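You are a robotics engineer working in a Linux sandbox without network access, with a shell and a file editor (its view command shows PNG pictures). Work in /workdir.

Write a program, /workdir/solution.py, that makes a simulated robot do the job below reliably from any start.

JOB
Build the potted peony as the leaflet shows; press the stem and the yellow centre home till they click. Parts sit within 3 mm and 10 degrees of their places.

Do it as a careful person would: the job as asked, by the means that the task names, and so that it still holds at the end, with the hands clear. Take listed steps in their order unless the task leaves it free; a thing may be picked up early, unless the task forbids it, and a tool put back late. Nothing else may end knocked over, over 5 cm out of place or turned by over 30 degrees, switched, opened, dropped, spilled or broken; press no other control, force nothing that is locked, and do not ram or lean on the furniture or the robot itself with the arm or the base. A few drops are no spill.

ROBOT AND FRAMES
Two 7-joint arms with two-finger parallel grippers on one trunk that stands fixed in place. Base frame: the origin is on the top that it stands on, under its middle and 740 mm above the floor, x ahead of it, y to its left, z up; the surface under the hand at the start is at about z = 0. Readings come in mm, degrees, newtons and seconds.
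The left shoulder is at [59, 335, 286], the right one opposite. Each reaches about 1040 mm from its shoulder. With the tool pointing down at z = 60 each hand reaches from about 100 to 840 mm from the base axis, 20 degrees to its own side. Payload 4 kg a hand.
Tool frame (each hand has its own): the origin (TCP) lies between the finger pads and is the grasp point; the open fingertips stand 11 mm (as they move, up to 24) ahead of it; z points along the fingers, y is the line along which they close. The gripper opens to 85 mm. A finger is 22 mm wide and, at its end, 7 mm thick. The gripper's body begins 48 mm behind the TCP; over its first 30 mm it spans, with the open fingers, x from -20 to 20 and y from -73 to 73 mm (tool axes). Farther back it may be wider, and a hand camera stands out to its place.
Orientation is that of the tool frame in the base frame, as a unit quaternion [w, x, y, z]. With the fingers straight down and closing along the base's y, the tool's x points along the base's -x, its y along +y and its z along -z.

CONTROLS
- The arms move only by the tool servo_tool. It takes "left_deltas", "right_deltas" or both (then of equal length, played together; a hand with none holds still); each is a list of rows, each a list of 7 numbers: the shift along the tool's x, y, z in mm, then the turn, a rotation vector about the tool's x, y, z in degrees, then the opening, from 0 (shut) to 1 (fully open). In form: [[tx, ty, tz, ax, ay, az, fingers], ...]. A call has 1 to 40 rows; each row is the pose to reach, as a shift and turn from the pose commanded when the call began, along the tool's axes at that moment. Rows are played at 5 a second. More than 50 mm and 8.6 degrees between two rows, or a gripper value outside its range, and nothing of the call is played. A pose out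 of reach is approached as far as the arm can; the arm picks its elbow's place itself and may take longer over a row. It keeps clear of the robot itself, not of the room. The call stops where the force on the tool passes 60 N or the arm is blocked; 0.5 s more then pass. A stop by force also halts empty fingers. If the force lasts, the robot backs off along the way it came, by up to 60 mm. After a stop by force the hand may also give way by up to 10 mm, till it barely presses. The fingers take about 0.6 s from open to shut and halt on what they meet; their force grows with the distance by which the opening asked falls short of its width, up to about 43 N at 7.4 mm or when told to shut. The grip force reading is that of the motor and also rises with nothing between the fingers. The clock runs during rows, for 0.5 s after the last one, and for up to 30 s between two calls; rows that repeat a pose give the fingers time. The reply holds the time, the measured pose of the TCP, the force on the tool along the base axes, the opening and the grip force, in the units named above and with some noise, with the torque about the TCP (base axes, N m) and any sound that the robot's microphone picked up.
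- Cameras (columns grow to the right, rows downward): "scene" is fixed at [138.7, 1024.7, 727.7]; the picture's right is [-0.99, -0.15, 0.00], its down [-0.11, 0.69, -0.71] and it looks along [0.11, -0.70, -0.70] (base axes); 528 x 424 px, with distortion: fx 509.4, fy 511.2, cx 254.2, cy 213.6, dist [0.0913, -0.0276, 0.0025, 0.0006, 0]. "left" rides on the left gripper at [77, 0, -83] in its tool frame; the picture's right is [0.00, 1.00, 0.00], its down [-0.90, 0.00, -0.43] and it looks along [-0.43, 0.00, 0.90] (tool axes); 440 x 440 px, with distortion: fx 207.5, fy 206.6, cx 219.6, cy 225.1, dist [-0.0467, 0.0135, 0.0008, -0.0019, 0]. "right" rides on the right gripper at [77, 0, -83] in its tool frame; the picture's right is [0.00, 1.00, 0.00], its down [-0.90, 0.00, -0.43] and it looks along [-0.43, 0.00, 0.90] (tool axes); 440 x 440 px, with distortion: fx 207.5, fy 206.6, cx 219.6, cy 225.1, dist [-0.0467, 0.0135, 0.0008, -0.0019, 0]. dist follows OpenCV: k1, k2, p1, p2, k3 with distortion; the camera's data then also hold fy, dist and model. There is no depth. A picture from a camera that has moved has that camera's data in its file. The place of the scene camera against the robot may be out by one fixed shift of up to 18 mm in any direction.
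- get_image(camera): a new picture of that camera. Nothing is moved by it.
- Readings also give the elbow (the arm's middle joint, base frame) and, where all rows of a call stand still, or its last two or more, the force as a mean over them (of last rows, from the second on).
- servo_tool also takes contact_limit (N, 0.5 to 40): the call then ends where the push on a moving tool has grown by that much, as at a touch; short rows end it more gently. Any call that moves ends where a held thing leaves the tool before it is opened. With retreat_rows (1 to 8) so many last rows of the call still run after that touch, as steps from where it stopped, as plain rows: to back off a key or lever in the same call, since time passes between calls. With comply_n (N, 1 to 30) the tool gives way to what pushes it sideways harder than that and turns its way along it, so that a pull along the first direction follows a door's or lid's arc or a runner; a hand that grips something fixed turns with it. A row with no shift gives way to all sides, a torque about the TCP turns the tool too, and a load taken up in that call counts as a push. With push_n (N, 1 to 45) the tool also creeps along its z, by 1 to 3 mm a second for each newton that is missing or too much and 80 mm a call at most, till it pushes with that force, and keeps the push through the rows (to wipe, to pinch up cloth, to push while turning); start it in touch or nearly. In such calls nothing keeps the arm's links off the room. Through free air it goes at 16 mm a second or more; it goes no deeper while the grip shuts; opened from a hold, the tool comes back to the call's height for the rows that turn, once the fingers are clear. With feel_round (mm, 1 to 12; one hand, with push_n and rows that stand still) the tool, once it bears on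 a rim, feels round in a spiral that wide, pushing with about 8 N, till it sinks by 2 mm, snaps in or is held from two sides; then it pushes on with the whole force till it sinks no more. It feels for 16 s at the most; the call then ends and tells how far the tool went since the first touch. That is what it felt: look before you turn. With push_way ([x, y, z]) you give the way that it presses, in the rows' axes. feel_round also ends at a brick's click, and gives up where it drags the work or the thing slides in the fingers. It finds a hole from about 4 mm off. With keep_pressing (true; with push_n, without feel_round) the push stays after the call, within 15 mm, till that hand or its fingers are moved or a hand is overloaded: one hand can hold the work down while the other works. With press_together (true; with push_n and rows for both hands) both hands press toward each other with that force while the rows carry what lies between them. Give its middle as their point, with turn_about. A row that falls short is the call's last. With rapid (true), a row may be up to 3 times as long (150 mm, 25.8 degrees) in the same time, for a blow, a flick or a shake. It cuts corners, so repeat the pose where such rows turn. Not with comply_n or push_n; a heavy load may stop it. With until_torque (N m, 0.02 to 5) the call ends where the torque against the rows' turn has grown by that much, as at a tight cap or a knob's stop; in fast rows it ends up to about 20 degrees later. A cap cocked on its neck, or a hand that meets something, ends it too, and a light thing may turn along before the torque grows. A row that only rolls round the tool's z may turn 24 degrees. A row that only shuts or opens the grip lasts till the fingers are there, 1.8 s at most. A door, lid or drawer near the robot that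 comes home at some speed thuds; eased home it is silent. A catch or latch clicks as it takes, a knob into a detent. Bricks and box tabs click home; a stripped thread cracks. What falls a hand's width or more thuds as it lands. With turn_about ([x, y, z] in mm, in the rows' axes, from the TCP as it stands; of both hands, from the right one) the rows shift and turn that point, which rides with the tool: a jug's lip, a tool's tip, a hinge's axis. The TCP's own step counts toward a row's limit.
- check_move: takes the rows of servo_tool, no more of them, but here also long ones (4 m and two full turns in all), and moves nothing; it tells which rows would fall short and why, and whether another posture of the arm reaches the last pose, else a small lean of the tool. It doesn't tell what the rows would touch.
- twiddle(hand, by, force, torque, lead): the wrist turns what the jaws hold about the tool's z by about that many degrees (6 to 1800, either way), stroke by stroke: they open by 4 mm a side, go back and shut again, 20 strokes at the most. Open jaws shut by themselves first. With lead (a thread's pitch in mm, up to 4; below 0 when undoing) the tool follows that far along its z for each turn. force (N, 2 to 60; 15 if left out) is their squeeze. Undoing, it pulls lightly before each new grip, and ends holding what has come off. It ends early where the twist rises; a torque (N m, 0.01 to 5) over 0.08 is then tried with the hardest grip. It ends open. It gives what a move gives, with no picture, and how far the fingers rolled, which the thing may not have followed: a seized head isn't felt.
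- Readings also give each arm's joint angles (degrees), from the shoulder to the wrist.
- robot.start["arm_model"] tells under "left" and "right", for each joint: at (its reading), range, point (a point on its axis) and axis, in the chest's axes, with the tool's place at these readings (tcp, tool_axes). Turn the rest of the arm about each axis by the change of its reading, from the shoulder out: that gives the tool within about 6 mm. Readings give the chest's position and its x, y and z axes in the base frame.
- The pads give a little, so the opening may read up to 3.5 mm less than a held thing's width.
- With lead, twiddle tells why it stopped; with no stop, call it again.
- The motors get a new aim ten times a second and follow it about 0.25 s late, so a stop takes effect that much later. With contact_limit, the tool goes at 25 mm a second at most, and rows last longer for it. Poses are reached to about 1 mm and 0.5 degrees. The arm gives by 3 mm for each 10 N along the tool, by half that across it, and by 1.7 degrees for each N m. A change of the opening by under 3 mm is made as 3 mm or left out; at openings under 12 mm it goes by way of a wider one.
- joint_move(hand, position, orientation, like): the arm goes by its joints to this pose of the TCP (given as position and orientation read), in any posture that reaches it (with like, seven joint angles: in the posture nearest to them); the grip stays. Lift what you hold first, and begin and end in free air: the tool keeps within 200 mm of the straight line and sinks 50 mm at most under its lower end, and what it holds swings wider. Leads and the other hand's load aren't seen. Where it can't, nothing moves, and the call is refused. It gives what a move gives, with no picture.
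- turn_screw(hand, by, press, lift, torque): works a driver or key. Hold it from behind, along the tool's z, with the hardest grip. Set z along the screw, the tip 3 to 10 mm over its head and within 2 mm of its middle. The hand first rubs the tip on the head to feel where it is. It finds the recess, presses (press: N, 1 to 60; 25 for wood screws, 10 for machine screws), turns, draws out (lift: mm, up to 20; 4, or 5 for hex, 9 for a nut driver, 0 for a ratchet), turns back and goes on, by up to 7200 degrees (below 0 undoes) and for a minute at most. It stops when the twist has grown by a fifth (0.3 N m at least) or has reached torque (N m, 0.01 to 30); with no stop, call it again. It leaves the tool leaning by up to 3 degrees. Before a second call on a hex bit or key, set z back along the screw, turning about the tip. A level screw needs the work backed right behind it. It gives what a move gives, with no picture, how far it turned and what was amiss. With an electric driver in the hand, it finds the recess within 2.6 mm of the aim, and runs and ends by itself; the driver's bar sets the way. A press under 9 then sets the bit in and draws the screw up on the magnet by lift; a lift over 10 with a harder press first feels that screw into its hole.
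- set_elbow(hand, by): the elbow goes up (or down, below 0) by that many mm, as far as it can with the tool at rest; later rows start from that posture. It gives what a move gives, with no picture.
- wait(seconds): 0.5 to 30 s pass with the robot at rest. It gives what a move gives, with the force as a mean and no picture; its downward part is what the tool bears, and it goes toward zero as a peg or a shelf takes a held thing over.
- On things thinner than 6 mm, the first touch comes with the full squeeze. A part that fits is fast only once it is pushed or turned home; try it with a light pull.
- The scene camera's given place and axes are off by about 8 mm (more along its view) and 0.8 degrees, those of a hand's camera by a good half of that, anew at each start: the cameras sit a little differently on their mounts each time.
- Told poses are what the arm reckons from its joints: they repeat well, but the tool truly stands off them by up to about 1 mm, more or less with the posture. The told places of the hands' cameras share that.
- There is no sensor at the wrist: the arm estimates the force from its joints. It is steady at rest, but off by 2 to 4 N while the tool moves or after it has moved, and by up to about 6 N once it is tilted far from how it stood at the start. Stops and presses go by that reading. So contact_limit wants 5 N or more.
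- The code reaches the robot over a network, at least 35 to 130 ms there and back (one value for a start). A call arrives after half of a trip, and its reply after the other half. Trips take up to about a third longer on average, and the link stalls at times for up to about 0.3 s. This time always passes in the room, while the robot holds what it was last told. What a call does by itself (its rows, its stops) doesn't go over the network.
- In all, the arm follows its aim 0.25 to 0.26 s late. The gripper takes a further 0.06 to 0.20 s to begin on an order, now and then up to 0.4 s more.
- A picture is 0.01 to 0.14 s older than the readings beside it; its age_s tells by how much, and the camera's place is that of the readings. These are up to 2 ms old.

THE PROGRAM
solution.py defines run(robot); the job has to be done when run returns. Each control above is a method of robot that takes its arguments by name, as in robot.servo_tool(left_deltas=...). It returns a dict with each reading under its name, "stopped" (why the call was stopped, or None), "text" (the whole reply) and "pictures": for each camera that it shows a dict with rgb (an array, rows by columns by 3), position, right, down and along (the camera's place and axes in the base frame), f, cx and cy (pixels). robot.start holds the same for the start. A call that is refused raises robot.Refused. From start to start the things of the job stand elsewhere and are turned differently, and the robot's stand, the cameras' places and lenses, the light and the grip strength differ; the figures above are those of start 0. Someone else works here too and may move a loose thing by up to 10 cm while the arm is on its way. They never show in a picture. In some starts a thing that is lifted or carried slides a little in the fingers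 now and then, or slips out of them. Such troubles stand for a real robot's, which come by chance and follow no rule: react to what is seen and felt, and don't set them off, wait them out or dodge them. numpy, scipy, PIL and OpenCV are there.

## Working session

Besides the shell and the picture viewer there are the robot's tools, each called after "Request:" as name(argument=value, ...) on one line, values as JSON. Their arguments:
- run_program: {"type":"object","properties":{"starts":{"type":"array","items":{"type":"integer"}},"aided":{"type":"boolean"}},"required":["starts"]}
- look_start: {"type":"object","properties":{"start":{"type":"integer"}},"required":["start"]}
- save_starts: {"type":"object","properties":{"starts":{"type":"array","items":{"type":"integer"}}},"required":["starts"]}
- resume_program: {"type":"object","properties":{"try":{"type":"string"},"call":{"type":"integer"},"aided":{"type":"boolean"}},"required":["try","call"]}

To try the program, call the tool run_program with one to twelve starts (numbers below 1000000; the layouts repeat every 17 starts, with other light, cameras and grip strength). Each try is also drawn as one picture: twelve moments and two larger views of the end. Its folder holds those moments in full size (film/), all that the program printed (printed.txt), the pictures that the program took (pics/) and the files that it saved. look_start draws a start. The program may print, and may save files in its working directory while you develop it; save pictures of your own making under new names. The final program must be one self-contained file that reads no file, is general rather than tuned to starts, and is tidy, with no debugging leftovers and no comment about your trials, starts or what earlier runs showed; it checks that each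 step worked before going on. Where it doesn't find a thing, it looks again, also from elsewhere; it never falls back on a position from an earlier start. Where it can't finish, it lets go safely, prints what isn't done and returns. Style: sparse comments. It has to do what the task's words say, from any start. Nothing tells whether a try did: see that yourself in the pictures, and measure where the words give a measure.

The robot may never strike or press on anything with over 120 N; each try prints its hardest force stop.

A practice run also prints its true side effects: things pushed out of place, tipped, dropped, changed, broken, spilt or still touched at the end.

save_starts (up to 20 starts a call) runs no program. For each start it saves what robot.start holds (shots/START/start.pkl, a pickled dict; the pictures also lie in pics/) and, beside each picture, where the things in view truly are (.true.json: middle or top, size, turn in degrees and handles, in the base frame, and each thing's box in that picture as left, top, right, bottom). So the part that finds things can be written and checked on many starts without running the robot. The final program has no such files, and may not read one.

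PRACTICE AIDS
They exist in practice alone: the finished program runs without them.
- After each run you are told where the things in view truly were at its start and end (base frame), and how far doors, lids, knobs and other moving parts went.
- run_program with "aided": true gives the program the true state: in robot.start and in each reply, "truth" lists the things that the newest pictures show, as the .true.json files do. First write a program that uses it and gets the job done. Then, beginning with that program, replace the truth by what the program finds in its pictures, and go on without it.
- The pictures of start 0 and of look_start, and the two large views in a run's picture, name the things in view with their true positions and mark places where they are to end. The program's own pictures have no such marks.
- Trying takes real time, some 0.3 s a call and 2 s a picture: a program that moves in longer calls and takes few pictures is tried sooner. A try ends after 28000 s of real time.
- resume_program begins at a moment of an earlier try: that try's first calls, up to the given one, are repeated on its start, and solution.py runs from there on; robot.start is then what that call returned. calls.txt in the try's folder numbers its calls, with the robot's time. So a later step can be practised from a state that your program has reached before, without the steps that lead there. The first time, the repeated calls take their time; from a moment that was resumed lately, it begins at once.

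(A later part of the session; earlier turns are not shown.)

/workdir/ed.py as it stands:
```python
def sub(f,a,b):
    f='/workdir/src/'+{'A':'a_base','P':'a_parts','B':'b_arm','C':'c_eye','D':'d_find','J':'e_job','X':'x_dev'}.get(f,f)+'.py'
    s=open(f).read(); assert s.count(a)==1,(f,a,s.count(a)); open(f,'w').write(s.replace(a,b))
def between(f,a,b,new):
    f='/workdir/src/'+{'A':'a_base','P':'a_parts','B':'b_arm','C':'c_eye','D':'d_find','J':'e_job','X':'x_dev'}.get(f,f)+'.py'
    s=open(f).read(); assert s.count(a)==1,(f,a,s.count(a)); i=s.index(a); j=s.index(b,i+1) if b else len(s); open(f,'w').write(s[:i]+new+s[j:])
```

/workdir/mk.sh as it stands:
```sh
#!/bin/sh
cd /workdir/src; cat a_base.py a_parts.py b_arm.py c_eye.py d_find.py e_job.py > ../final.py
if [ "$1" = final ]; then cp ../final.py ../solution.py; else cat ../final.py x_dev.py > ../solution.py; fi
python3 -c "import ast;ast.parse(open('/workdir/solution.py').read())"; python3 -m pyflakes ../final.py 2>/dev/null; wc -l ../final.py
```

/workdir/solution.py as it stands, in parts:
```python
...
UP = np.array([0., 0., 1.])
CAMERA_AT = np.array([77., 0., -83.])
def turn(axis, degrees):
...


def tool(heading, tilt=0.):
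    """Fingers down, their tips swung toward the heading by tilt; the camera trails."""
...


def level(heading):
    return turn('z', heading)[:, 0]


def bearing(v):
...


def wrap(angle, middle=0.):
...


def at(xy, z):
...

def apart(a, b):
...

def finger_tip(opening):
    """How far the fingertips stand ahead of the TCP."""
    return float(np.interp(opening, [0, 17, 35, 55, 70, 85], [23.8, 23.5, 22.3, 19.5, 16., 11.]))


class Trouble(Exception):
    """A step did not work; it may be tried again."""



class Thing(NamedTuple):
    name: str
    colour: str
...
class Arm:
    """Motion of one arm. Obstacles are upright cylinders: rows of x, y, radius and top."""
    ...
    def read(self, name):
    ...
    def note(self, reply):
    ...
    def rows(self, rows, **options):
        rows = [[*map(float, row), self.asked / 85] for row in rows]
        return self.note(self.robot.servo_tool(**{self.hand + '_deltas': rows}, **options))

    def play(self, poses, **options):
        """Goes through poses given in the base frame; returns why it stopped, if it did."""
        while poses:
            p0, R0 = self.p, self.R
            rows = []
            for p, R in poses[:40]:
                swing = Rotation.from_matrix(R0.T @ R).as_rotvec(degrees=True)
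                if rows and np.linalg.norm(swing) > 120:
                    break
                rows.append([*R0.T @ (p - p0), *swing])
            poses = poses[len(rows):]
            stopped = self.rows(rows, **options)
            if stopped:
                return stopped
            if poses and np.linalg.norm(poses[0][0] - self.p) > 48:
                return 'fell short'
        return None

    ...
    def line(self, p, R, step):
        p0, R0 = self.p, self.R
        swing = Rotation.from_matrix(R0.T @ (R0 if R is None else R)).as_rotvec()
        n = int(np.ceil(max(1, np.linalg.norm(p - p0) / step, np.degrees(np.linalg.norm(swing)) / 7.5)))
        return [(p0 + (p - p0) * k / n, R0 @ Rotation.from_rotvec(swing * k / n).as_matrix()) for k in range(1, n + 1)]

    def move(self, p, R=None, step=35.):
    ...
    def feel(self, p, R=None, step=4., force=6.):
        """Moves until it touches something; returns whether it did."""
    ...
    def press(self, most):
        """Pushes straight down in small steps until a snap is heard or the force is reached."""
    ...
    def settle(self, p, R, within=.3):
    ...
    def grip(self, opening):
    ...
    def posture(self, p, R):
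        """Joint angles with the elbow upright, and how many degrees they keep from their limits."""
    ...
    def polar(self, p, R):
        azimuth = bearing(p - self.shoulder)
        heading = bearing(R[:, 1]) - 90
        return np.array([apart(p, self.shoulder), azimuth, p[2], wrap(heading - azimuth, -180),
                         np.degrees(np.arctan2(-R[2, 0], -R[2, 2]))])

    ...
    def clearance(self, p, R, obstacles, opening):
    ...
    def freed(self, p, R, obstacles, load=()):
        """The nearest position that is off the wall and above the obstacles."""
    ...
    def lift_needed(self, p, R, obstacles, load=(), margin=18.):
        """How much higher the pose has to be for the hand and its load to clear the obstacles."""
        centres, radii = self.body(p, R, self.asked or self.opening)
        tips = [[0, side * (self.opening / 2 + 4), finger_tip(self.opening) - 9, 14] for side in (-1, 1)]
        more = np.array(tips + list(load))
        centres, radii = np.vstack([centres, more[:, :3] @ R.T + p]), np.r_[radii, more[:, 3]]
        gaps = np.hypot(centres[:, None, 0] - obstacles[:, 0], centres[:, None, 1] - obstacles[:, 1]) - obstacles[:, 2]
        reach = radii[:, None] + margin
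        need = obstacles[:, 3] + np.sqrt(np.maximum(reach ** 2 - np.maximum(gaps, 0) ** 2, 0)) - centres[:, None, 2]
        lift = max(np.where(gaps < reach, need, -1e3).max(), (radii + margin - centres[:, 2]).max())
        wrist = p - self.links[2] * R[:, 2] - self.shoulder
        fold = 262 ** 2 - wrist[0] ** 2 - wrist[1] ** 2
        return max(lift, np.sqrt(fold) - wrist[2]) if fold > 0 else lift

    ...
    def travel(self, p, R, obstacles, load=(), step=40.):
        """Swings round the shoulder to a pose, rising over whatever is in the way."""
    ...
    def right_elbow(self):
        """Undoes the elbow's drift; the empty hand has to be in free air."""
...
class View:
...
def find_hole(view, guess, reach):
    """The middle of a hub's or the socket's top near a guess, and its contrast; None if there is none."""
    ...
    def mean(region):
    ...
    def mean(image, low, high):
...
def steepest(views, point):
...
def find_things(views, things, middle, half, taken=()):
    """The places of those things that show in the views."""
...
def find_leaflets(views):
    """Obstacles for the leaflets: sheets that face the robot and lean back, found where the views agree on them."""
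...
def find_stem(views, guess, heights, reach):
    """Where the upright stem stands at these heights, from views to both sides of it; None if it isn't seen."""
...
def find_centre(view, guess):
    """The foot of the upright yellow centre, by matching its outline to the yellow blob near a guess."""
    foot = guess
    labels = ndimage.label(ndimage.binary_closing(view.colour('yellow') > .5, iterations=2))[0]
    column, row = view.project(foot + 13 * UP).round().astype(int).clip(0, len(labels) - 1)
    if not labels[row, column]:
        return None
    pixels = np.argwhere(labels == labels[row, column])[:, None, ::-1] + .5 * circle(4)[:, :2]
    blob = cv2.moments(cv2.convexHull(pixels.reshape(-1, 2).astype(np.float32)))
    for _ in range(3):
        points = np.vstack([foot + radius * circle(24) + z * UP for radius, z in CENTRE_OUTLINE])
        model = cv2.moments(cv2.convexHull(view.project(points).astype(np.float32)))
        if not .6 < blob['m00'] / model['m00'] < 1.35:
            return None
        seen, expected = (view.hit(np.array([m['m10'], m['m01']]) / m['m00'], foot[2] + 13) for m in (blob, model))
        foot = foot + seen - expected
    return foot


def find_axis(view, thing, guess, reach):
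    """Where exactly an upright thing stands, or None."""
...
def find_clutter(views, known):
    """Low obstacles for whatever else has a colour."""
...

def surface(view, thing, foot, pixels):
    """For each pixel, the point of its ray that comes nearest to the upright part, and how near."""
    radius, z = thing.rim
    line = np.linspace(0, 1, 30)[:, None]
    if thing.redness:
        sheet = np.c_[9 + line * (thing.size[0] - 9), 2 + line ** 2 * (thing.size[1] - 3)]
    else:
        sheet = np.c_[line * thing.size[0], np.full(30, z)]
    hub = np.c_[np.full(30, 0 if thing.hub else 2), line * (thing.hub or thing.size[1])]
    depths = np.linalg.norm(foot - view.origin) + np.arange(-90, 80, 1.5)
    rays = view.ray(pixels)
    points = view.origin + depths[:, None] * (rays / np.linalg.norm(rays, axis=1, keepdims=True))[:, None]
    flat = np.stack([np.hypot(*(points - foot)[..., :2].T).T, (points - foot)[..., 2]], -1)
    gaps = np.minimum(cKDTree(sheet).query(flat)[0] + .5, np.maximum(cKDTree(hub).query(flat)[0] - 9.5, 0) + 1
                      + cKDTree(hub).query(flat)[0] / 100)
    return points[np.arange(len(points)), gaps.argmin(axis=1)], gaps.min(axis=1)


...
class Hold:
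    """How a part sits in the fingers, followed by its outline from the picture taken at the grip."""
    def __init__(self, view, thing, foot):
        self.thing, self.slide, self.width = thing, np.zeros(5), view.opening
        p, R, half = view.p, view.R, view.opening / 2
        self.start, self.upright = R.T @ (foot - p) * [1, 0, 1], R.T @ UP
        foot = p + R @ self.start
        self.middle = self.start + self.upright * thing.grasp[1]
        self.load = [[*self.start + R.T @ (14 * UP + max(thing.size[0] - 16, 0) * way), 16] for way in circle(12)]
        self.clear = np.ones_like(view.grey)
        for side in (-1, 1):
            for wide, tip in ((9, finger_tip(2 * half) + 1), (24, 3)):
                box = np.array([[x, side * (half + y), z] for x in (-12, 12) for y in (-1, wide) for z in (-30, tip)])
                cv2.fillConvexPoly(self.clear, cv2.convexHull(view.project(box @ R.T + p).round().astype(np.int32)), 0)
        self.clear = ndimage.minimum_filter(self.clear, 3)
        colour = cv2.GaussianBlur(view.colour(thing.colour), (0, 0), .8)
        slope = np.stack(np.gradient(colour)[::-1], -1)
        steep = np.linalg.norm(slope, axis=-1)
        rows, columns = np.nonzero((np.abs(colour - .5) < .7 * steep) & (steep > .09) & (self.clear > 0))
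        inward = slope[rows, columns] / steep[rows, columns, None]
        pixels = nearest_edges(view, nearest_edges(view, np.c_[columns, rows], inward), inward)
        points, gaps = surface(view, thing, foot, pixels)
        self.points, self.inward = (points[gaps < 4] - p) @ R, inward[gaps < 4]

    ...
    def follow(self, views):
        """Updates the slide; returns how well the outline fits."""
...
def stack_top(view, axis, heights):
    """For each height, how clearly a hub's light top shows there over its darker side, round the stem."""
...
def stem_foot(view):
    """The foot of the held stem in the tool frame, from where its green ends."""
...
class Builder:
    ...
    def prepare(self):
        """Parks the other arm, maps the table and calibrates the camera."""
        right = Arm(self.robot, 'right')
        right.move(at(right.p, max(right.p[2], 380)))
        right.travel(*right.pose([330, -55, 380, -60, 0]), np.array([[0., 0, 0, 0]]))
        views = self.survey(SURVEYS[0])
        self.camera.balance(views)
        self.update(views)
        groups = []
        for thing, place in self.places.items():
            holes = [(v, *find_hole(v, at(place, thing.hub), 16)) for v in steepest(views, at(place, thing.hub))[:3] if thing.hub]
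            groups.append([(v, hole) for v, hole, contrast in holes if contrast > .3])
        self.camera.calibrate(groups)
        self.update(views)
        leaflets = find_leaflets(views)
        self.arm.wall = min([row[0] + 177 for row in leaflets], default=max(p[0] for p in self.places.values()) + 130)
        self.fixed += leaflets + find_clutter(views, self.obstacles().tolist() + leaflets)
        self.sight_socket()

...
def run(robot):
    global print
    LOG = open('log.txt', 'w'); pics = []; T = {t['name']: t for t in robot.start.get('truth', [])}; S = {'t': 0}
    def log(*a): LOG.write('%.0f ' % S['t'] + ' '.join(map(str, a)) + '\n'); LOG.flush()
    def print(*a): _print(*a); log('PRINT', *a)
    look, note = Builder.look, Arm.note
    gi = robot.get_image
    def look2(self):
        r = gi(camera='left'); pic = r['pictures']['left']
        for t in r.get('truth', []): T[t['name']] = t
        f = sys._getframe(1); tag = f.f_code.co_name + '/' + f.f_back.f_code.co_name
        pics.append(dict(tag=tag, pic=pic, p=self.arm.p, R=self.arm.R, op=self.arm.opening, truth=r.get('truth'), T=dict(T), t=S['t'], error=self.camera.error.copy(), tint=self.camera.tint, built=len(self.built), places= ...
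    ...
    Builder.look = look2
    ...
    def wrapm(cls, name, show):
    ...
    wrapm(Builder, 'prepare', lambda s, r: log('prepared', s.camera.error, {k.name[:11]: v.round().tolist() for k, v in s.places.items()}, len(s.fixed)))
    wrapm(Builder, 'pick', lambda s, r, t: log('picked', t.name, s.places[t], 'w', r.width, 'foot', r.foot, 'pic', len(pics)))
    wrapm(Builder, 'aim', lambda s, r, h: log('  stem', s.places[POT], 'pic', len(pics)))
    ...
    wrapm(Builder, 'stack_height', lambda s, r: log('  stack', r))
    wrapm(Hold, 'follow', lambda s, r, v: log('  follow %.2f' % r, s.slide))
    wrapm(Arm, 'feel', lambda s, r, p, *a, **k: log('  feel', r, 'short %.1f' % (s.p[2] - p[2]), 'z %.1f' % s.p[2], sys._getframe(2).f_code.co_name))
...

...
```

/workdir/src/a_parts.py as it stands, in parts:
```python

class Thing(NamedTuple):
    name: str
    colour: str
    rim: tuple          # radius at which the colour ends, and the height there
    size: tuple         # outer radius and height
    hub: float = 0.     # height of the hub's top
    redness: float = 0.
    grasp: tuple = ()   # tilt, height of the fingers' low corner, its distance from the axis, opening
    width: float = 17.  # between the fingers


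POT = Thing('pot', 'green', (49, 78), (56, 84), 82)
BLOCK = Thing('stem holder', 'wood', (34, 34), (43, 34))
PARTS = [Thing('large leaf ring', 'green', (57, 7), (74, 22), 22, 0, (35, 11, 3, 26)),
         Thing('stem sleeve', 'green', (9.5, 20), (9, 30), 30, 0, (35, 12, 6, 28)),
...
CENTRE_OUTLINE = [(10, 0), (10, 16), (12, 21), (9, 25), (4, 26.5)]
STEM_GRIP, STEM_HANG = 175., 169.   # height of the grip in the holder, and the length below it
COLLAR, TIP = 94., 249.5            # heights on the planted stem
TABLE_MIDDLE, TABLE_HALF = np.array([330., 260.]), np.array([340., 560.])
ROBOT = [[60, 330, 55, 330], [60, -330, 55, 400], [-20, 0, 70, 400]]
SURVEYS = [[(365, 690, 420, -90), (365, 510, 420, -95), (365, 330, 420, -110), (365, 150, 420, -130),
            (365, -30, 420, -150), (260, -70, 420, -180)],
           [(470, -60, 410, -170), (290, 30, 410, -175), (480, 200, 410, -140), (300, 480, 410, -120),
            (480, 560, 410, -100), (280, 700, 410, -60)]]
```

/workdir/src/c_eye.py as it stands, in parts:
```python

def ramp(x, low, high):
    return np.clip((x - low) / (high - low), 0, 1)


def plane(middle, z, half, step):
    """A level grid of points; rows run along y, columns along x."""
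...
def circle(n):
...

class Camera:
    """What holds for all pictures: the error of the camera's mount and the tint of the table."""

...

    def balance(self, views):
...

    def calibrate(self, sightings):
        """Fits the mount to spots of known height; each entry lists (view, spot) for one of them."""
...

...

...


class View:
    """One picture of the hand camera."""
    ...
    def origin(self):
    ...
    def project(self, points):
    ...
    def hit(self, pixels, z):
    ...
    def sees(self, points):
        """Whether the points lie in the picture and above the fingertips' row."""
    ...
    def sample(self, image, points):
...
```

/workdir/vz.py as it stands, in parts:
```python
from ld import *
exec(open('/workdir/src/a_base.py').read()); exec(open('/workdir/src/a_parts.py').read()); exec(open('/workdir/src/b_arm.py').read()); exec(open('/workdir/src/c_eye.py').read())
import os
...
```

View /workdir/v/a.png

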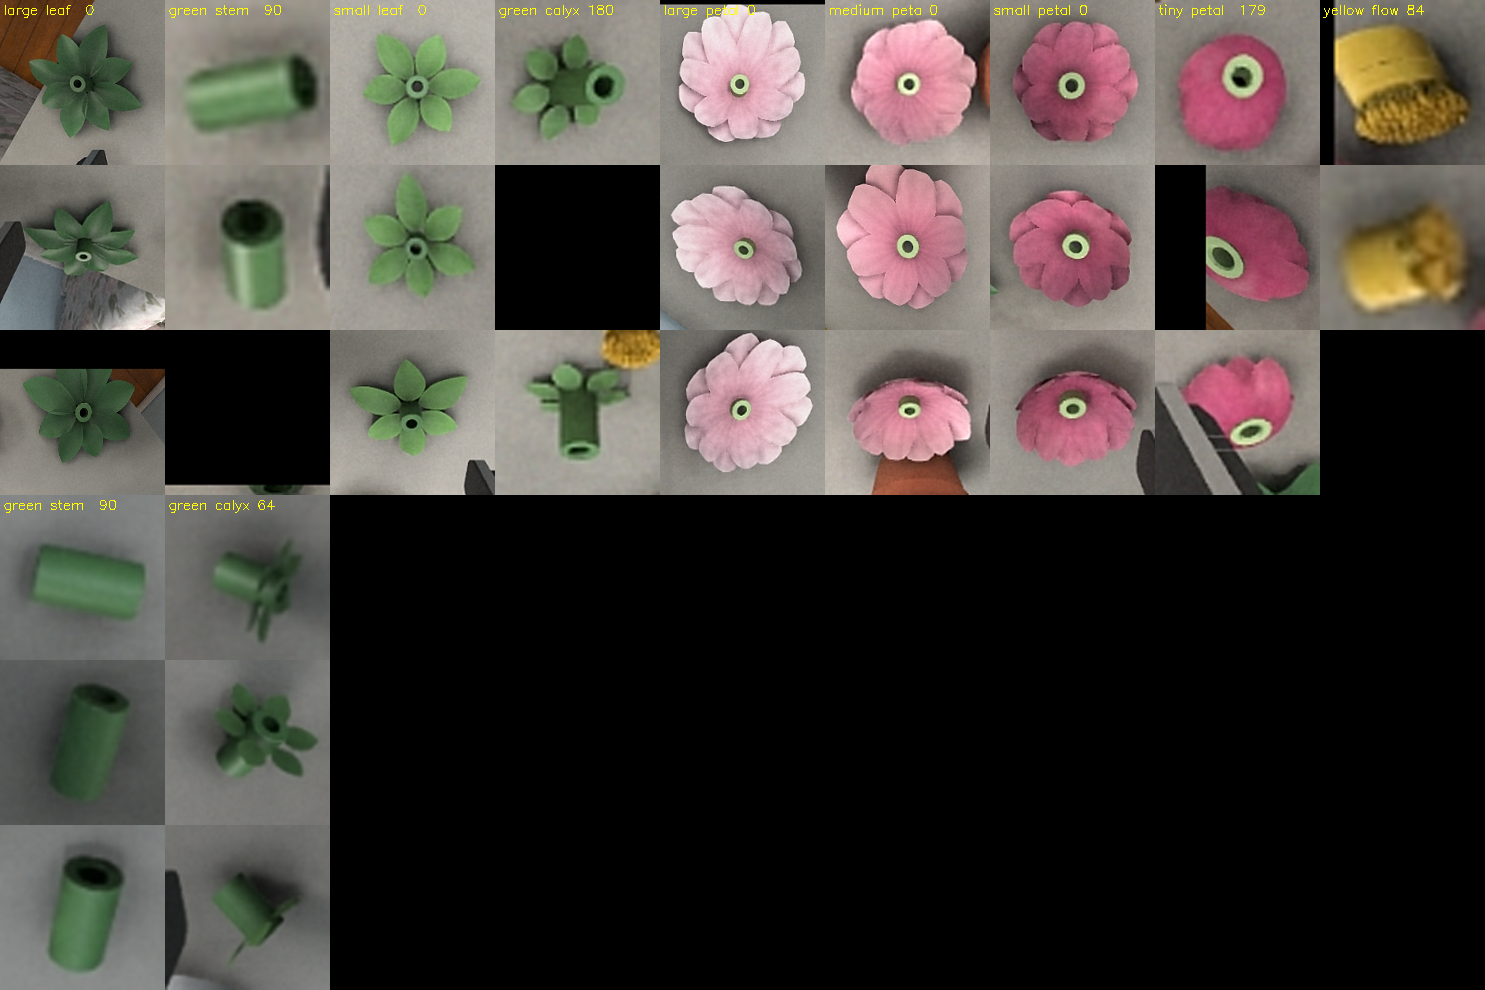

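```bash
cd /workdir && cp -r src src_v1 && python3 - <<'E'
from ed import *
# ---------- parts
between('P',"class Thing","POT = ",'''class Thing(NamedTuple):
    name: str
    colour: str
    rim: tuple          # radius at which the colour ends, and the height there
    size: tuple         # outer radius and height
    hub: float = 0.     # height of the hub's top
    redness: float = 0.
    grasp: tuple = ()   # tilt, height of the fingers' low corner, its distance from the axis, opening
    width: float = 17.  # between the fingers
    rests: tuple = ()   # for each way to lie: slant of the axis, where on the axis to grip, width there


''')
between('P',"PARTS = [","STEM_GRIP",'''STEM = Thing('stem', 'green', (4, 0), (98, 195), width=8, rests=((90, 172, 8),))
PARTS = [Thing('large leaf ring', 'green', (57, 7), (74, 22), 22, 0, (35, 11, 3, 26), 17, ((180, 0, 17),)),
         Thing('stem sleeve', 'green', (9.5, 20), (9, 30), 30, 0, (35, 12, 6, 28), 17, ((90, 21, 17),)),
         Thing('small leaf ring', 'green', (41, 6), (53, 22), 22, 0, (30, 11, 3, 26), 17, ((180, 0, 17),)),
         Thing('calyx', 'green', (22, 26), (27, 30), 30, 0, (30, 25.5, 1, 24), 17, ((64, 26, 50), (180, 6, 17))),
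         Thing('large petal ring', 'pink', (53, 21), (58, 26), 10, .26, (30, 4, 2, 22), 17, ((180, 22, 108),)),
         Thing('medium petal ring', 'pink', (47, 22), (50, 28), 10, .42, (30, 4, 2, 22), 17, ((180, 23, 95),)),
         Thing('small petal ring', 'pink', (38, 22), (40, 28), 10, .64, (30, 4, 2, 22), 17, ((180, 23, 76),)),
         Thing('tiny petal ring', 'pink', (28, 20), (29, 24), 10, .79, (30, 7, 4, 66), 53, ((180, 19, 53),)),
         Thing('yellow centre', 'yellow', (12, 16), (12, 27), 0, 0, (30, 11, 6, 33), 23.5, ((84, 20, 23),))]
CENTRE = PARTS[-1]
''')
s=open('src/a_parts.py').read().rstrip('\n')+'''


def solids(thing):
    """The thing as convex bodies: for each, the share that is filled and its points, with the foot as origin."""
    (rim, z), (radius, height) = thing.rim, thing.size
    if thing is STEM:
        bodies = [(1, [(4, 0), (4, height)]), (1, [(8, 28), (8, 40)])]
    elif thing is CENTRE:
        bodies = [(1, [(10, 0), (10, 16), (12, 21), (9, 25), (4, 26.5)])]
    elif thing.redness:
        bodies = [(.4, [(radius, z), (radius - 2, height)]), (1, [(9, 0), (.7 * rim, .4 * z), (rim - 2, z)])]
    else:
        bodies = [(.3, [(radius, z - 1), (radius, z + 1)]), (.7, [(.7 * radius, z - 2), (.7 * radius, z + 2)]),
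                  (1, [(8.5, 0), (8.5, height)])][0 if radius > 10 else 2:]
    return [(share, np.vstack([r * circle(24) + h * UP for r, h in profile])) for share, profile in bodies]


'''
open('src/a_parts.py','w').write(s)
c=open('src/c_eye.py').read(); i=c.index('def ramp'); j=c.index('class Camera')
open('src/c_eye.py','w').write(c[:i]+c[j:])
sub('A',"def finger_tip",c[i:j]+"def finger_tip")
sub('D',"""        points = np.vstack([foot + radius * circle(24) + z * UP for radius, z in CENTRE_OUTLINE])
        model = cv2.moments(cv2.convexHull(view.project(points).astype(np.float32)))
""","""        model = cv2.moments(cv2.convexHull(view.project(foot + solids(CENTRE)[0][1]).astype(np.float32)))
""")
sub('D',"def surface(view",'''def fill(image, pixels, value):
    hull = cv2.convexHull((np.clip(pixels, -3000, 3000) * 16).astype(np.int32))
    cv2.fillConvexPoly(image, hull, value, cv2.LINE_AA, 4)


def unexplained(view, colour, known):
    """The pixels that no known thing covers, and how surely each of them has the colour."""
    free = np.full(view.grey.shape, 255, np.uint8)
    for x, y, radius, top in known:
        ring = at((x, y), 0) + (radius + 3) * circle(10)
        if ((ring - view.origin) @ view.axes[2]).min() > 20:
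            fill(free, view.project(np.vstack([ring, ring + top * UP])), 0)
    free = (free > 128).astype(np.float32)
    return free, (free * view.colour(colour)).astype(np.float32)


def find_strays(views, thing, known):
    """Places of patches of the thing's colour and about its size that are none of the known things."""
    grid = plane(TABLE_MIDDLE, 10, np.add(TABLE_HALF, 80), 3)
    total, weight = 0., 1e-3
    for view in views:
        share = view.sees(grid) * (view.origin[2] / np.linalg.norm(grid - view.origin, axis=-1)) ** 6
        free, colour = (view.sample(image, grid) for image in unexplained(view, thing.colour, known))
        total, weight = total + share * colour, weight + share * free
    labels, count = ndimage.label(ndimage.binary_dilation(total / weight > .4))
    patches = [grid[labels == k + 1] for k in range(count)]
    usual = 2500 if thing is STEM else 2.5 * (thing.size[0] + 7) ** 2
    return [patch.mean(axis=0)[:2] for patch in patches if .3 < 9 * len(patch) / usual < 3]


class Rest(NamedTuple):
    """How a thing lies: the table point under its middle, and the bearing and slant of its axis."""
    thing: Thing
    place: np.ndarray
    toward: float
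    slant: float

    def located(self, points):
        axes = turn('z', self.toward) @ turn('y', self.slant)
        lowest = min((body @ axes[2]).min() for _, body in solids(self.thing))
        return points @ axes.T + at(self.place - axes[:2, 2] * self.thing.size[1] / 2, -lowest)


def find_rest(views, thing, place, known):
    """How the thing lies near a place, by matching its shape to the views; None if it isn't there."""
    bodies, windows = solids(thing), []
    for view in views:
        free, colour = unexplained(view, thing.colour, known)
        if thing.redness:
            colour = np.maximum(colour, ndimage.binary_fill_holes(colour > .5))
        near = np.zeros(free.shape, np.uint8)
        fill(near, view.project(np.vstack([at(place, z) + (thing.size[0] + 30) * circle(16) for z in (0, 30)])), 1)
        x, y, w, h = cv2.boundingRect(near)
        if w * h:
            rows, columns = np.mgrid[y:y + h, x:x + w]
            weight = (free * near)[y:y + h, x:x + w] * view.sees(view.hit(np.stack([columns, rows], -1), 0))
            windows.append((view, np.array([x, y]), colour[y:y + h, x:x + w], weight))
    whole = sum((weight * colour ** 2).sum() for _, _, colour, weight in windows)
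    if whole < 100:
        return None

    def misfit(x, slant):
        rest, total = Rest(thing, x[:2], x[2], x[3]), 0.
        placed = [(share, rest.located(points)) for share, points in bodies]
        for view, corner, colour, weight in windows:
            shape = np.zeros(colour.shape, np.uint8)
            for share, points in placed:
                fill(shape, view.project(points) - corner, 255 * share)
            total += (weight * (shape / 255 - colour) ** 2).sum()
        return total / whole + ((x[3] - slant) / 80) ** 2

    middles = [view.hit(corner + ndimage.center_of_mass(weight * colour)[::-1], 12)[:2]
               for view, corner, colour, weight in windows if (weight * colour).sum() > 20]
    fits = []
    for slant in [rest[0] for rest in thing.rests] + ([] if thing is STEM else [0]):
        starts = [np.r_[np.mean(middles, axis=0), toward, slant] for toward in range(0, 360, 10 if slant % 180 else 360)]
        for start in sorted(starts, key=lambda x: misfit(x, slant))[:4]:
            fits.append(minimize(misfit, start, (slant,), method='Nelder-Mead', options={
                'initial_simplex': start + np.diag([6, 6, 10, 5, 0])[:, :4], 'xatol': .2, 'fatol': .001}))
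    best = min(fits, key=lambda fit: fit.fun)
    return Rest(thing, best.x[:2], *best.x[2:]) if best.fun < .5 else None


def surface(view''')
sub('D',"self.thing, self.slide, self.width = thing, np.zeros(5), view.opening\n","self.thing, self.slide, self.width = thing, np.zeros(5), view.opening\n        self.tilt = tilt_of(view.R)\n")
sub('A',"def level(",'''def tilt_of(R):
    return float(np.degrees(np.arctan2(-R[2, 0], -R[2, 2])))


def level(''')
# ---------- arm
sub('B',"""wrap(heading - azimuth, -180),
                         np.degrees(np.arctan2(-R[2, 0], -R[2, 2]))])""","wrap(heading - azimuth, -180), tilt_of(R)])")
sub('B',"""        return self.note(self.robot.servo_tool(**{self.hand + '_deltas': rows}, **options))
""","""        try:
            return self.note(self.robot.servo_tool(**{self.hand + '_deltas': rows}, **options))
        except self.robot.Refused as refusal:
            raise Trouble(refusal) from None
""")
sub('B',"""            if poses and np.linalg.norm(poses[0][0] - self.p) > 48:
                return 'fell short'
""","""            if poses and np.linalg.norm(poses[0][0] - self.p) > 70:
                return 'the arm falls short'
            poses[:1] = self.line(*poses[0], 46) if poses else []
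""")
sub('B',"np.degrees(np.linalg.norm(swing)) / 7.5)))","np.degrees(np.linalg.norm(swing)) / 8.2)))")
sub('A','''    """A step did not work; it may be tried again."""
''','''    """A step did not work; it may be tried again."""


class Unfinished(Exception):
    """The job can't go on."""
''')
E
cat > src/e_job.py <<'E'


def grasp_pose(thing, place, heading, tilt):
    _, height, behind, opening = thing.grasp
    R = tool(heading, tilt)
    return at(place, height) - behind * level(heading) - R @ [11, 0, finger_tip(opening)], R


def rescue_pose(rest, heading, tilt):
    """The grip on a fallen thing; a ring that is too wide for the jaws is taken near its rim."""
    _, along, width = min(rest.thing.rests, key=lambda way: abs(way[0] - rest.slant))
    R, spanned = tool(heading, tilt), min(width, 77)
    spot = rest.located(along * UP) - np.sqrt(width ** 2 - spanned ** 2) / 2 * level(heading)
    corner = [np.clip(tilt / 3, -11, 11), 0, finger_tip(spanned - 4)]
    return at(spot, max(spot[2] - 8, 2)) - R @ corner, R


class Table:
    """The arm, its camera and what is known of the table."""

    def __init__(self, robot):
        self.robot, self.arm, self.camera = robot, Arm(robot, 'left'), Camera()
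        self.places, self.fixed, self.spots, self.failed = {}, [], [], []
        self.planted, self.built = False, []

    @property
    def seat(self):
        return COLLAR + sum(part.hub for part in self.built)

    @property
    def loose(self):
        return [part for part in PARTS if part not in self.built]

    def look(self):
        picture = self.robot.get_image(camera='left')['pictures']['left']
        return View(self.camera, picture, self.arm.p, self.arm.R, self.arm.opening)

    def obstacles(self, *without):
        """Everything that the hand has to keep off; 'plant' and 'robot' may be left out as well as things."""
        rows = self.fixed + [[*place, *thing.size] for thing, place in self.places.items() if thing not in without]
        rows += [] if 'robot' in without else ROBOT
        holder = POT if self.planted else BLOCK
        if holder in self.places and STEM not in without:
            rows.append([*self.places[holder], 10, TIP if self.planted else 201])
        foot = COLLAR
        for part in self.built if 'plant' not in without else ():
            rows.append([*self.places[POT], part.size[0], foot + part.size[1]])
            foot += part.hub
        return np.array(rows, float).reshape(-1, 4)

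    def merit(self, poses, obstacles, opening):
        """How much room the poses leave, to the obstacles and in the joints; those that failed count less."""
        room = min(self.arm.posture(p, R)[1] for p, R in poses)
        clear = min(self.arm.clearance(p, R, obstacles, opening) for p, R in poses)
        p, R = poses[0]
        failures = sum(np.linalg.norm(p - q) < 25 and np.trace(R.T @ S) > 2.85 for q, S in self.failed)
        return min(room, 20) + 4 * min(room, 4) + min(clear, 30) + 3 * min(clear, 8) - 15 * failures

    def choose(self, poses, obstacles, opening, preferred):
        """The best heading for poses given as a function of it."""
        azimuth = bearing(poses(0)[0][0] - self.arm.shoulder)
        return max(azimuth + np.arange(-320, -35, 8), key=lambda heading: self.merit(
            poses(heading), obstacles, opening) - abs(wrap(heading - azimuth - preferred)) / 30)

    def look_from(self, p, R):
        """Takes a picture from this pose, or from higher up where something is in the way."""
        obstacles = self.obstacles()
        self.arm.travel(self.arm.freed(p, R, obstacles), R, obstacles)
        return self.look()

    def look_at(self, target, heading, tilt=10., back=55., above=175.):
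        R = tool(heading, tilt)
        return self.look_from(target - back * level(heading) + above * UP - R @ CAMERA_AT, R)

    def azimuth(self, place):
        return bearing(at(place, 0) - self.arm.shoulder)

    def rise(self, z=335.):
        if self.arm.p[2] < z:
            self.arm.move(at(self.arm.p, z))

    def survey(self, stations):
        self.rise()
        views = []
        for x, y, z, heading in stations:
            self.arm.travel(np.array([x, y, z]) - tool(heading) @ CAMERA_AT, tool(heading), self.obstacles())
            views.append(self.look())
        return views

    def update(self, views, middle=TABLE_MIDDLE, half=TABLE_HALF):
        """Notes where the things that are still to be used show in the views; returns those."""
        things = self.loose + ([] if self.planted else [POT, BLOCK])
        taken = [[*self.places[t], t.size[0] + 8] for t in (POT, BLOCK) if t not in things and t in self.places]
        found = find_things(views, things, middle, half, taken)
        self.places.update(found)
        return found

    def search(self, thing):
        """Looks all over the table for an upright thing whose place isn't known."""
        for stations in SURVEYS:
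            if thing not in self.places:
                self.update(self.survey(stations))
        if thing not in self.places:
            raise Trouble(f'the {thing.name} is not to be seen')
        return self.places[thing]

    def examine(self, thing, place):
        """Looks at a place from three sides; returns how the thing lies there, or None."""
        self.places.pop(thing, None)
        views = [self.look_at(at(place, 10), self.azimuth(place) + turned, 10, 95, 120 + thing.size[0])
                 for turned in (-280, -180, -80)]
        return find_rest(views, thing, place, self.obstacles('robot', thing))

    def trace(self, thing):
        """Looks all over the table for a thing that may have fallen; returns how it lies, or None."""
        lost = self.places.pop(thing, self.arm.p)
        for stations in SURVEYS:
            views = self.survey(stations)
            self.update(views)
            places = [self.places.pop(thing)] if thing in self.places else []
            strays = find_strays(views, thing, self.obstacles('robot', thing))
            for place in places + sorted(strays, key=lambda place: apart(place, lost))[:3]:
                rest = self.examine(thing, place)
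                if rest:
                    return rest
        return None

    def prepare(self):
        """Parks the other arm, maps the table and calibrates the camera."""
        right = Arm(self.robot, 'right')
        right.move(at(right.p, max(right.p[2], 380)))
        right.travel(*right.pose([330, -55, 380, -60, 0]), np.array([[0., 0, 0, 0]]))
        views = self.survey(SURVEYS[0])
        self.camera.balance(views)
        self.update(views)
        groups = []
        for thing, place in self.places.items():
            hub = at(place, thing.hub)
            holes = [(view, *find_hole(view, hub, 16)) for view in steepest(views, hub)[:3] if thing.hub]
            groups.append([(view, hole) for view, hole, contrast in holes if contrast > .3])
        self.camera.calibrate(groups)
        self.update(views)
        leaflets = find_leaflets(views)
        if not leaflets or len(self.places) < len(PARTS) + 2:
            more = self.survey(SURVEYS[1])
            views += more
            self.update(views)
            leaflets = leaflets or find_leaflets(more)
        self.search(POT)
        self.spots = list(self.places.values())
        self.arm.wall = min([row[0] + 177 for row in leaflets], default=max(x for x, _ in self.spots) + 130)
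        self.fixed = leaflets + find_clutter(views, self.obstacles().tolist() + leaflets)
        self.sight_socket()

    def sight_socket(self):
        sightings = []
        for turned, tilt, back in ((-280, 0, 0), (-280, 25, 110), (-180, 0, 0), (-180, 25, 95), (-80, 25, 110), (-80, 0, 0)):
            socket = at(self.search(POT), POT.hub)
            view = self.look_at(socket, self.azimuth(socket) + turned, tilt, back, 170 - back / 3)
            hole, contrast = find_hole(view, socket, 15)
            if contrast > .5:
                sightings.append((view, hole))
            else:
                self.update([view], socket, 140)
                self.camera.calibrate([sightings])
                sightings = []
        self.camera.calibrate([sightings])
        if sightings:
            self.places[POT] = find_hole(*sightings[-1], 8)[0][:2]


class Builder(Table):
    """The steps of the job."""

    def __init__(self, robot):
        super().__init__(robot)
        self.carried = None     # the thing in the fingers, the pose it was taken at, and its bulk
        self.dropped = False

    def holding(self, width):
        if self.arm.opening < width - 4:
            raise Trouble('it has left the fingers')

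    def unshifted(self, hold):
        self.holding(hold.width)
        if abs(self.arm.opening - hold.width) > 1.7:
            raise Trouble(f'the {hold.thing.name} has turned in the fingers')

    def let_go(self):
        """Sets down what is held where it was taken from, and takes the hand up."""
        arm, carried, self.carried = self.arm, self.carried, None
        try:
            if carried:
                thing, p, R, load = carried
                self.dropped = self.dropped or arm.opening < 5
                if arm.opening > 5:
                    arm.travel(p + 45 * UP, R, self.obstacles(thing), load)
                    arm.feel(p - 5 * UP, R)
                    self.dropped = self.dropped or arm.opening < 5 or arm.p[2] > p[2] + 8
        except Trouble:
            self.dropped = True
        arm.grip(max(arm.asked, arm.opening + 8, 22))
        arm.play(arm.line(arm.p + 40 * UP, None, 12))

    def persist(self, step, *things):
        for _ in range(10):
            try:
                return step(*things)
            except Trouble as trouble:
                print('Again:', trouble)
                self.let_go()
        raise Unfinished('a step keeps failing')

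    def grip_fallen(self, rest):
        """Grips a fallen thing and lifts it; returns the tilt at which it is nearest to upright, and its points."""
        arm, thing = self.arm, rest.thing
        opening = min(min(thing.rests, key=lambda way: abs(way[0] - rest.slant))[2] + 22, 85)
        obstacles = self.obstacles(thing)
        if rest.slant > 135:
            ways = [(heading, tilt, -np.sign(tilt)) for heading in range(0, 360, 10) for tilt in (48, -60)]
        else:
            ways = [(rest.toward + 90 - 90 * sense, -sense * lean, sense) for sense in (1, -1) for lean in (55, 45, 35, 20, 0)]
        ways = [(heading, tilt, np.clip(tilt + sense * rest.slant, -75, 48)) for heading, tilt, sense in ways if tilt < 50]
        heading, tilt, righted = max(ways, key=lambda way: self.merit([rescue_pose(rest, *way[:2])], obstacles, opening)
                                     + 1.5 * abs(way[2] - way[1]) + (30 if thing is STEM and way[2] > 0 else 0))
        p, R = rescue_pose(rest, heading, tilt)
        self.failed.append((p, R))
        arm.grip(opening)
        arm.travel(p + 40 * UP, R, obstacles)
        arm.settle(p + 35 * UP, R)
        arm.feel(p, R)
        arm.grip(0)
        if arm.opening < 5:
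            raise Trouble(f'the {thing.name} is not between the fingers')
        points = (rest.located(np.vstack([body for _, body in solids(thing)])) - arm.p) @ R
        self.carried = thing, arm.p, R, np.c_[points[::4], np.ones(len(points[::4]))]
        arm.move(arm.p + 30 * UP, R, step=12)
        return righted, points

    def set_down(self, thing, tilt, points):
        """Puts the held thing on a free spot with the hand at that tilt; returns the spot."""
        arm, obstacles = self.arm, self.obstacles(thing)

        def pose(spot, heading):
            R = tool(heading, tilt)
            return at(spot - (R @ points.mean(axis=0))[:2], -(points @ R[2]).min()), R

        def space(spot):
            return min(np.hypot(*(obstacles[:, :2] - spot).T) - obstacles[:, 2])

        spots = sorted(((a + b) / 2 for a in self.spots for b in self.spots), key=space)[-12:]
        ways = [(spot, self.choose(lambda h: [pose(spot, h)], obstacles, 85, -150)) for spot in spots]
        spot, heading = max(ways, key=lambda way: self.merit([pose(*way)], obstacles, 85) + min(space(way[0]), 130) / 2)
        p, R = pose(spot, heading)
        p[2] += max(arm.lift_needed(p, R, obstacles[:0], margin=3), 0)
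        arm.travel(p + 25 * UP, R, obstacles, self.carried[3])
        self.holding(9)
        arm.feel(p - UP, R, force=5)
        self.carried = None
        arm.grip(arm.opening + 10)
        arm.move(arm.p - (25 + min(thing.size[0], 45)) * R[:, 2], step=8)
        arm.move(arm.p + 50 * UP)
        return spot

    def stand_up(self, thing):
        """Finds a part that has fallen and turns it upright."""
        rest = self.trace(thing)
        for _ in range(4):
            if rest is None:
                raise Trouble(f'the {thing.name} is not to be seen')
            if abs(rest.slant) < 25:
                self.places[thing], self.dropped = rest.place, False
                return
            rest = self.examine(thing, self.set_down(thing, *self.grip_fallen(rest))) or self.trace(thing)
        raise Trouble(f'the {thing.name} does not stay upright')

    def take_stem(self):
        """Draws the stem from its holder; returns its foot in the tool frame."""
        arm = self.arm
        place = self.search(BLOCK)
        arm.grip(30)
        heading = self.choose(lambda h: [(at(place, STEM_GRIP), tool(h))] + [
            (at(place, 255) + side * level(h + 90), tool(h)) for side in (-55, 55)], self.obstacles(STEM), 30, -100)
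        R, views = tool(heading), []
        for side in (-55, 55):
            arm.travel(at(place, 255) + side * level(heading + 90), R, self.obstacles())
            arm.right_elbow()
            views.append(self.look())
        spot = find_stem(views, place, np.arange(120, 190, 5.), 25)
        if spot is None:
            del self.places[BLOCK]
            self.dropped = apart(self.update(views, place, 140).get(BLOCK, place + 99), place) < 10
            raise Trouble('the stem is not where it was')
        self.places[BLOCK] = spot
        arm.move(at(spot, 240), R)
        arm.settle(at(spot, 235), R)
        if arm.feel(at(spot, STEM_GRIP), R, step=5):
            raise Trouble('the fingers met the stem')
        arm.grip(0)
        if not 5 < arm.opening < 11:
            raise Trouble('the stem is not between the fingers')
        self.carried = STEM, arm.p, R, [[0, 0, z, 12] for z in (40, 80, 120, 160)]
        arm.move(arm.p + 55 * UP, R, step=12)
        return np.array([0, 0, STEM_HANG])

    def take_fallen_stem(self):
        """Takes the stem from the table by its top; returns its foot in the tool frame."""
        rest = self.trace(STEM)
        if rest is None:
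            self.dropped = False
            raise Trouble('the stem does not lie on the table')
        tilt, points = self.grip_fallen(rest)
        if abs(tilt - tilt_of(self.arm.R)) < rest.slant - 1:
            self.set_down(STEM, tilt_of(self.arm.R), points)
            raise Trouble('the stem lay awkwardly')
        return points[:24].mean(axis=0) * [1, 0, 1], tilt

    def aim_stem(self, socket, heading):
        """Looks at the socket from both sides; returns it, and where the stem's foot shows in the tool frame."""
        arm, R, load = self.arm, tool(heading), self.carried[3]
        holes = []
        for side in (-85, 85):
            p = at(socket, 290) + side * level(heading + 90)
            obstacles = self.obstacles(STEM)
            arm.travel(arm.freed(p, R, obstacles, load), R, obstacles, load)
            self.holding(STEM.width)
            view = self.look()
            holes.append(find_axis(view, POT, socket, 12))
        if any(hole is None for hole in holes) or apart(*holes) > 2.5:
            self.update([view], socket, 150)
            return None, None
        return np.mean(holes, axis=0), stem_foot(view)

    def plant(self):
        """Puts the stem into the socket and presses it home."""
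        arm = self.arm
        foot, tilt = self.take_fallen_stem() if self.dropped else (self.take_stem(), 0)
        for shift in (0, 0, 3, -3, 6, -6):
            place = self.places[POT]
            heading = self.choose(lambda h: [(at(place, 222), tool(h, tilt))] + [
                (at(place, 290) + side * level(h + 90), tool(h)) for side in (-85, 85)], self.obstacles(STEM), 10, -100)
            socket, seen = self.aim_stem(at(place, POT.hub), heading)
            if socket is None:
                continue
            if not self.dropped and seen is not None and abs(seen[0] - foot[0]) > 3:
                foot, tilt = seen * [1, 0, 1], np.degrees(np.arctan2(seen[0], seen[2]))
            self.places[POT] = socket[:2]
            R = tool(heading, tilt)
            over = socket + shift * level(heading) - R @ foot
            arm.move(at(arm.p, max(arm.p[2], over[2] + 30)), R)
            arm.move(over + 18 * UP, R)
            arm.settle(over + 12 * UP, R)
            arm.heard = ''
            arm.feel(over - 40 * UP, R, force=7)
            if arm.p[2] < over[2] - 16 and arm.press(44):
                self.planted, self.carried, self.dropped = True, None, False
                arm.grip(30)
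                arm.play(arm.line(arm.p - 70 * R[:, 2], R, 30))
                return
            arm.move(at(arm.p, over[2] + 25), R, step=10)
        raise Trouble('the stem does not go home')

    def pick(self, thing):
        """Takes an upright part from the table; returns its hold."""
        arm, usual, opening = self.arm, thing.grasp[0], thing.grasp[3]
        place, obstacles = self.places[thing], self.obstacles(thing)
        ways = [(self.choose(lambda h: [grasp_pose(thing, place, h, tilt)], obstacles, opening, -120), tilt)
                for tilt in ([usual, 45] if thing.size[0] < 30 else [usual])]
        heading, tilt = max(ways, key=lambda way: self.merit([grasp_pose(thing, place, *way)], obstacles, opening)
                            + 25 * (way[1] == usual))
        arm.grip(opening)
        above = self.look_at(at(place, thing.hub), heading)
        arm.right_elbow()
        del self.places[thing]
        if apart(self.update([above], place, 130).get(thing, place + 99), place) > 12:
            raise Trouble(f'the {thing.name} is not where it was')
        first = find_axis(above, thing, self.places[thing], 10)
        if first is None:
            self.dropped = True
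            raise Trouble(f'the {thing.name} does not stand upright')
        lift = (thing.size[1] - thing.grasp[1] + 12) * UP
        self.failed.append(grasp_pose(thing, first, heading, tilt))
        p, R = grasp_pose(thing, first, heading, usual)
        arm.travel(p + lift if tilt == usual else arm.freed(p + lift, R, self.obstacles(thing)), R, self.obstacles(thing))
        near = self.look()
        second = find_axis(near, thing, first, 5)
        if second is None or apart(first, second) > 3:
            raise Trouble(f'the {thing.name} has moved or does not stand upright')
        if thing.hub:
            self.camera.calibrate([[(above, first), (near, second)]])
        spots = [find_axis(above, thing, first, 3), find_axis(near, thing, second, 3)]
        place = self.places[thing] = np.mean([spot for spot in spots if spot is not None] or [second], axis=0)[:2]
        p, R = grasp_pose(thing, place, heading, tilt)
        if tilt != usual:
            arm.travel(p + lift, R, self.obstacles(thing))
        arm.settle(p + lift, R)
        arm.feel(p, R)
        if arm.p[2] > p[2] + 4:
            raise Trouble(f'the fingers met the {thing.name}')
        arm.grip(0)
        if abs(arm.opening - thing.width) > (3 if thing.width < 30 else 7):
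            raise Trouble(f'the {thing.name} is not between the fingers')
        self.failed.pop()
        hold = Hold(self.look(), thing, at(place, 0))
        self.carried = thing, arm.p, R, hold.load
        arm.move(arm.p + 35 * UP, R, step=12)
        self.holding(hold.width)
        return hold

    def thread_pose(self, hold, heading, z, ahead=0., side=0.):
        """The pose that holds the part upright with its foot on the stem's axis at height z."""
        R = tool(heading, hold.tilt + np.clip(hold.slide[3], -3, 9))
        return at(self.places[POT], z) + ahead * level(heading) + side * level(heading + 90) - R @ hold.foot, R

    def aim(self, hold):
        """Carries the part to the plant and measures the stem and the part's seat in the fingers."""
        arm = self.arm
        for attempt in range(4):
            heading = self.choose(lambda h: [self.thread_pose(hold, h, z, 0, side) for z, side in
                                             ((self.seat, 0), (275, -70), (275, 70))],
                                  self.obstacles(hold.thing, POT, STEM, 'plant'), hold.width, -110 - 25 * attempt)
            views = []
            for side in sorted((-70, 70), key=lambda side: apart(self.thread_pose(hold, heading, 0, 0, side)[0], arm.p)):
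                arm.travel(*self.thread_pose(hold, heading, 282, 0, side), self.obstacles(hold.thing), hold.load)
                self.unshifted(hold)
                views.append(self.look())
            heights = np.linspace(max(self.seat + 4, 210), 245, 8)
            for reach in (12, 115):
                axis = find_stem(views, self.places[POT], heights, reach)
                if axis is not None:
                    moved, self.places[POT] = apart(axis, self.places[POT]), axis
                    if moved < 12:
                        hold.follow(views)
                        return heading
                    break
        raise Trouble('the stem is not to be seen')

    def thread(self, hold):
        """Guides the part over the tip and down to its seat, and lets go; returns whether the seat was felt."""
        arm, thing = self.arm, hold.thing
        heading = self.aim(hold)
        by_rim = thing.width > 30
        lowest = self.seat + (8 if by_rim else -3)
        arm.move(*self.thread_pose(hold, heading, TIP + 20))
        for ahead in [0] if by_rim else [0, 2.5, -2.5]:
            arm.move(*self.thread_pose(hold, heading, TIP + 12, ahead), step=8)
            self.unshifted(hold)
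            hold.follow([self.look()])
            arm.settle(*self.thread_pose(hold, heading, TIP + 8, ahead))
            arm.heard = ''
            touched = arm.feel(*self.thread_pose(hold, heading, lowest, ahead), step=5)
            foot = (arm.p + arm.R @ hold.foot)[2]
            if foot < TIP - (5 if thing is CENTRE else 7):
                break
        else:
            arm.move(*self.thread_pose(hold, heading, TIP + 25), step=8)
            raise Trouble(f'the {thing.name} does not go over the tip')
        if touched and foot > self.seat + 12:
            touched = arm.feel(*self.thread_pose(hold, heading, lowest, ahead), step=5)
            foot = (arm.p + arm.R @ hold.foot)[2]
        self.carried, self.dropped = None, True
        arm.grip(arm.opening + 6)
        arm.move(arm.p + 18 * UP - 5 * level(heading), step=10)
        arm.move(arm.p - 60 * arm.R[:, 2])
        self.rise(310)
        return touched and abs(foot - self.seat) < 3 and 'thud' not in arm.heard

    def stack_height(self):
        """Feels down along the stem for the top of what is on it."""
        arm = self.arm

        def pose(heading, z):
            R = tool(heading, 35)
            return at(self.places[POT], z) - R @ [11, 0, finger_tip(13)], R

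        heading = self.choose(lambda h: [pose(h, self.seat), pose(h, TIP + 20)], self.obstacles(POT, STEM, 'plant'), 13, -110)
        arm.grip(13)
        arm.travel(*pose(heading, TIP + 25), self.obstacles())
        arm.settle(*pose(heading, TIP + 10))
        arm.feel(*pose(heading, self.seat - 3), step=5)
        height = arm.p[2] - pose(heading, 0)[0][2]
        arm.move(*pose(heading, TIP + 25))
        return height

    def is_mounted(self, thing):
        """Checks by eye or by touch whether the part is on the stem at its place."""
        axis, top = self.places[POT], self.seat + thing.hub
        if thing.colour == 'green':
            return abs(self.stack_height() - top) < 3
        for turned in (-110, -230):
            view = self.look_at(at(axis, top), self.azimuth(axis) + turned, 25, 105, 125)
            if thing is CENTRE:
                if view.sample(view.colour('yellow'), at(axis, top + 26) + 6 * circle(12)).mean() > .6:
                    return True
            elif stack_top(view, axis, top + np.arange(-3, 3.1, .5)).max() > .4:
                return True
        return False

    def mount(self, thing):
        """Puts a part on the stem, wherever it is now."""
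        near_stem = apart(self.arm.p, self.places[POT]) < 110
        if not (self.dropped and near_stem and self.is_mounted(thing)):
            if self.dropped or thing not in self.places:
                self.stand_up(thing)
            felt = self.thread(self.pick(thing))
            if not (felt and thing is not CENTRE or self.is_mounted(thing)):
                raise Trouble(f'the {thing.name} is not on its seat')
        self.places.pop(thing, None)
        self.built.append(thing)
        self.dropped = False

    def press_centre(self):
        """Presses the yellow centre home with the shut fingertips."""
        arm, axis = self.arm, self.places[POT]
        top = self.seat + CENTRE.size[1] + finger_tip(0)
        R = tool(self.choose(lambda h: [(at(axis, top), tool(h))], self.obstacles(POT, STEM, 'plant'), 0, -110))
        arm.grip(0)
        arm.travel(at(axis, top + 30), R, self.obstacles())
        arm.settle(at(axis, top + 15), R)
        arm.feel(at(axis, top - 3), R, step=3)
        home = arm.press(46)
        arm.move(at(axis, top + 50), R)
        if not home:
            raise Trouble('the yellow centre has not clicked')

    def build(self):
        self.persist(self.prepare)
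        self.persist(self.plant)
        for thing in PARTS:
            self.persist(self.mount, thing)
        if 'snap' not in self.arm.heard:
            self.persist(self.press_centre)


def run(robot):
    builder = Builder(robot)
    try:
        builder.build()
        print('The peony is built.')
    except (Trouble, Unfinished) as trouble:
        left = ([] if builder.planted else [STEM]) + builder.loose
        print(f'Not finished, as {trouble}. Not in place:', ', '.join(t.name for t in left) or 'the centre has not clicked')
    builder.arm.play(builder.arm.line(at(builder.arm.p, max(builder.arm.p[2], 380)), None, 30))
E
python3 - <<'E'
from ed import *
sub('B',"lift = max(np.where(gaps < reach, need, -1e3).max(), (radii","lift = max(np.where(gaps < reach, need, -1e3).max(initial=0), (radii")
sub('J',"np.array([[0., 0, 0, 0]]))","np.empty((0, 4)))")
sub('X',"look, note = Builder.look, Arm.note","note = Arm.note")
sub('X',"    wrapm(Hold,","""    wrapm(Builder, 'examine', lambda s, r, t, p: log('  examine', t.name, p, r and (r.place, round(r.toward), round(r.slant)), 'pic', len(pics), [(x['centre'], x['tilt']) for x in T.values() if x['name'].endswith(t.name.split()[-1]) and t.name.split()[0] in x['name']]))
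    wrapm(Builder, 'grip_fallen', lambda s, r, t: log('  gripped at %.0f to %.0f op %.1f' % (tilt_of(s.arm.R), r[0], s.arm.opening)))
    wrapm(Builder, 'set_down', lambda s, r, *a: log('  set down', r))
    robot.T = T
    wrapm(Hold,""")
sub('X',"'w', r.width,","'w', r.width, 'tilt %.0f' % r.tilt,")
E
cat > src/x_drop.py <<'E'

TN={'stem':'flower stem','stem sleeve':'green stem sleeve','calyx':'green calyx','yellow centre':'yellow flower centre'}
def _build(self):
    self.prepare(); arm = self.arm
    def truly(thing):
        self.look_at(at(arm.p, 0), self.azimuth(arm.p) - 180, -15, 0, 400); return np.array(self.robot.T[TN.get(thing.name, thing.name)]['centre'][:2])
    for k, thing in enumerate(PARTS + [STEM]):
      try:
        if thing is STEM:
            self.take_stem(); pts = np.vstack([b for _, b in solids(thing)]) * [1, 1, -1] + [0, 0, STEM_HANG]; tilt = -80
        else:
            place = self.places[thing]; self.examine(thing, place); self.places[thing] = place
            g = thing.grasp
            if thing.size[0] > 45: thing2 = thing._replace(grasp=(42,) + g[1:]); self.places[thing2] = self.places.pop(thing); PARTS[k] = thing = thing2
            hold = self.pick(thing)
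            axes = np.array([np.cross([0, 1, 0], hold.upright), [0, 1, 0], hold.upright])
            pts = np.vstack([b for _, b in solids(thing)]) @ axes + hold.start
            tilt = hold.tilt - (90 if k in (1, 8) else (64 if self.places[POT][1] > 230 else 125) if k == 3 else 125)
        self.set_down(thing, tilt, pts)
        place = truly(thing); self.examine(thing, place); self.places[thing] = place; arm.right_elbow()
      except Trouble as t: print(thing.name, t); self.let_go()
    self.survey(SURVEYS[0])
Builder.build = _build
E
./mk.sh; cat src/x_drop.py >> solution.py
```

```text
1425 ../final.py
```

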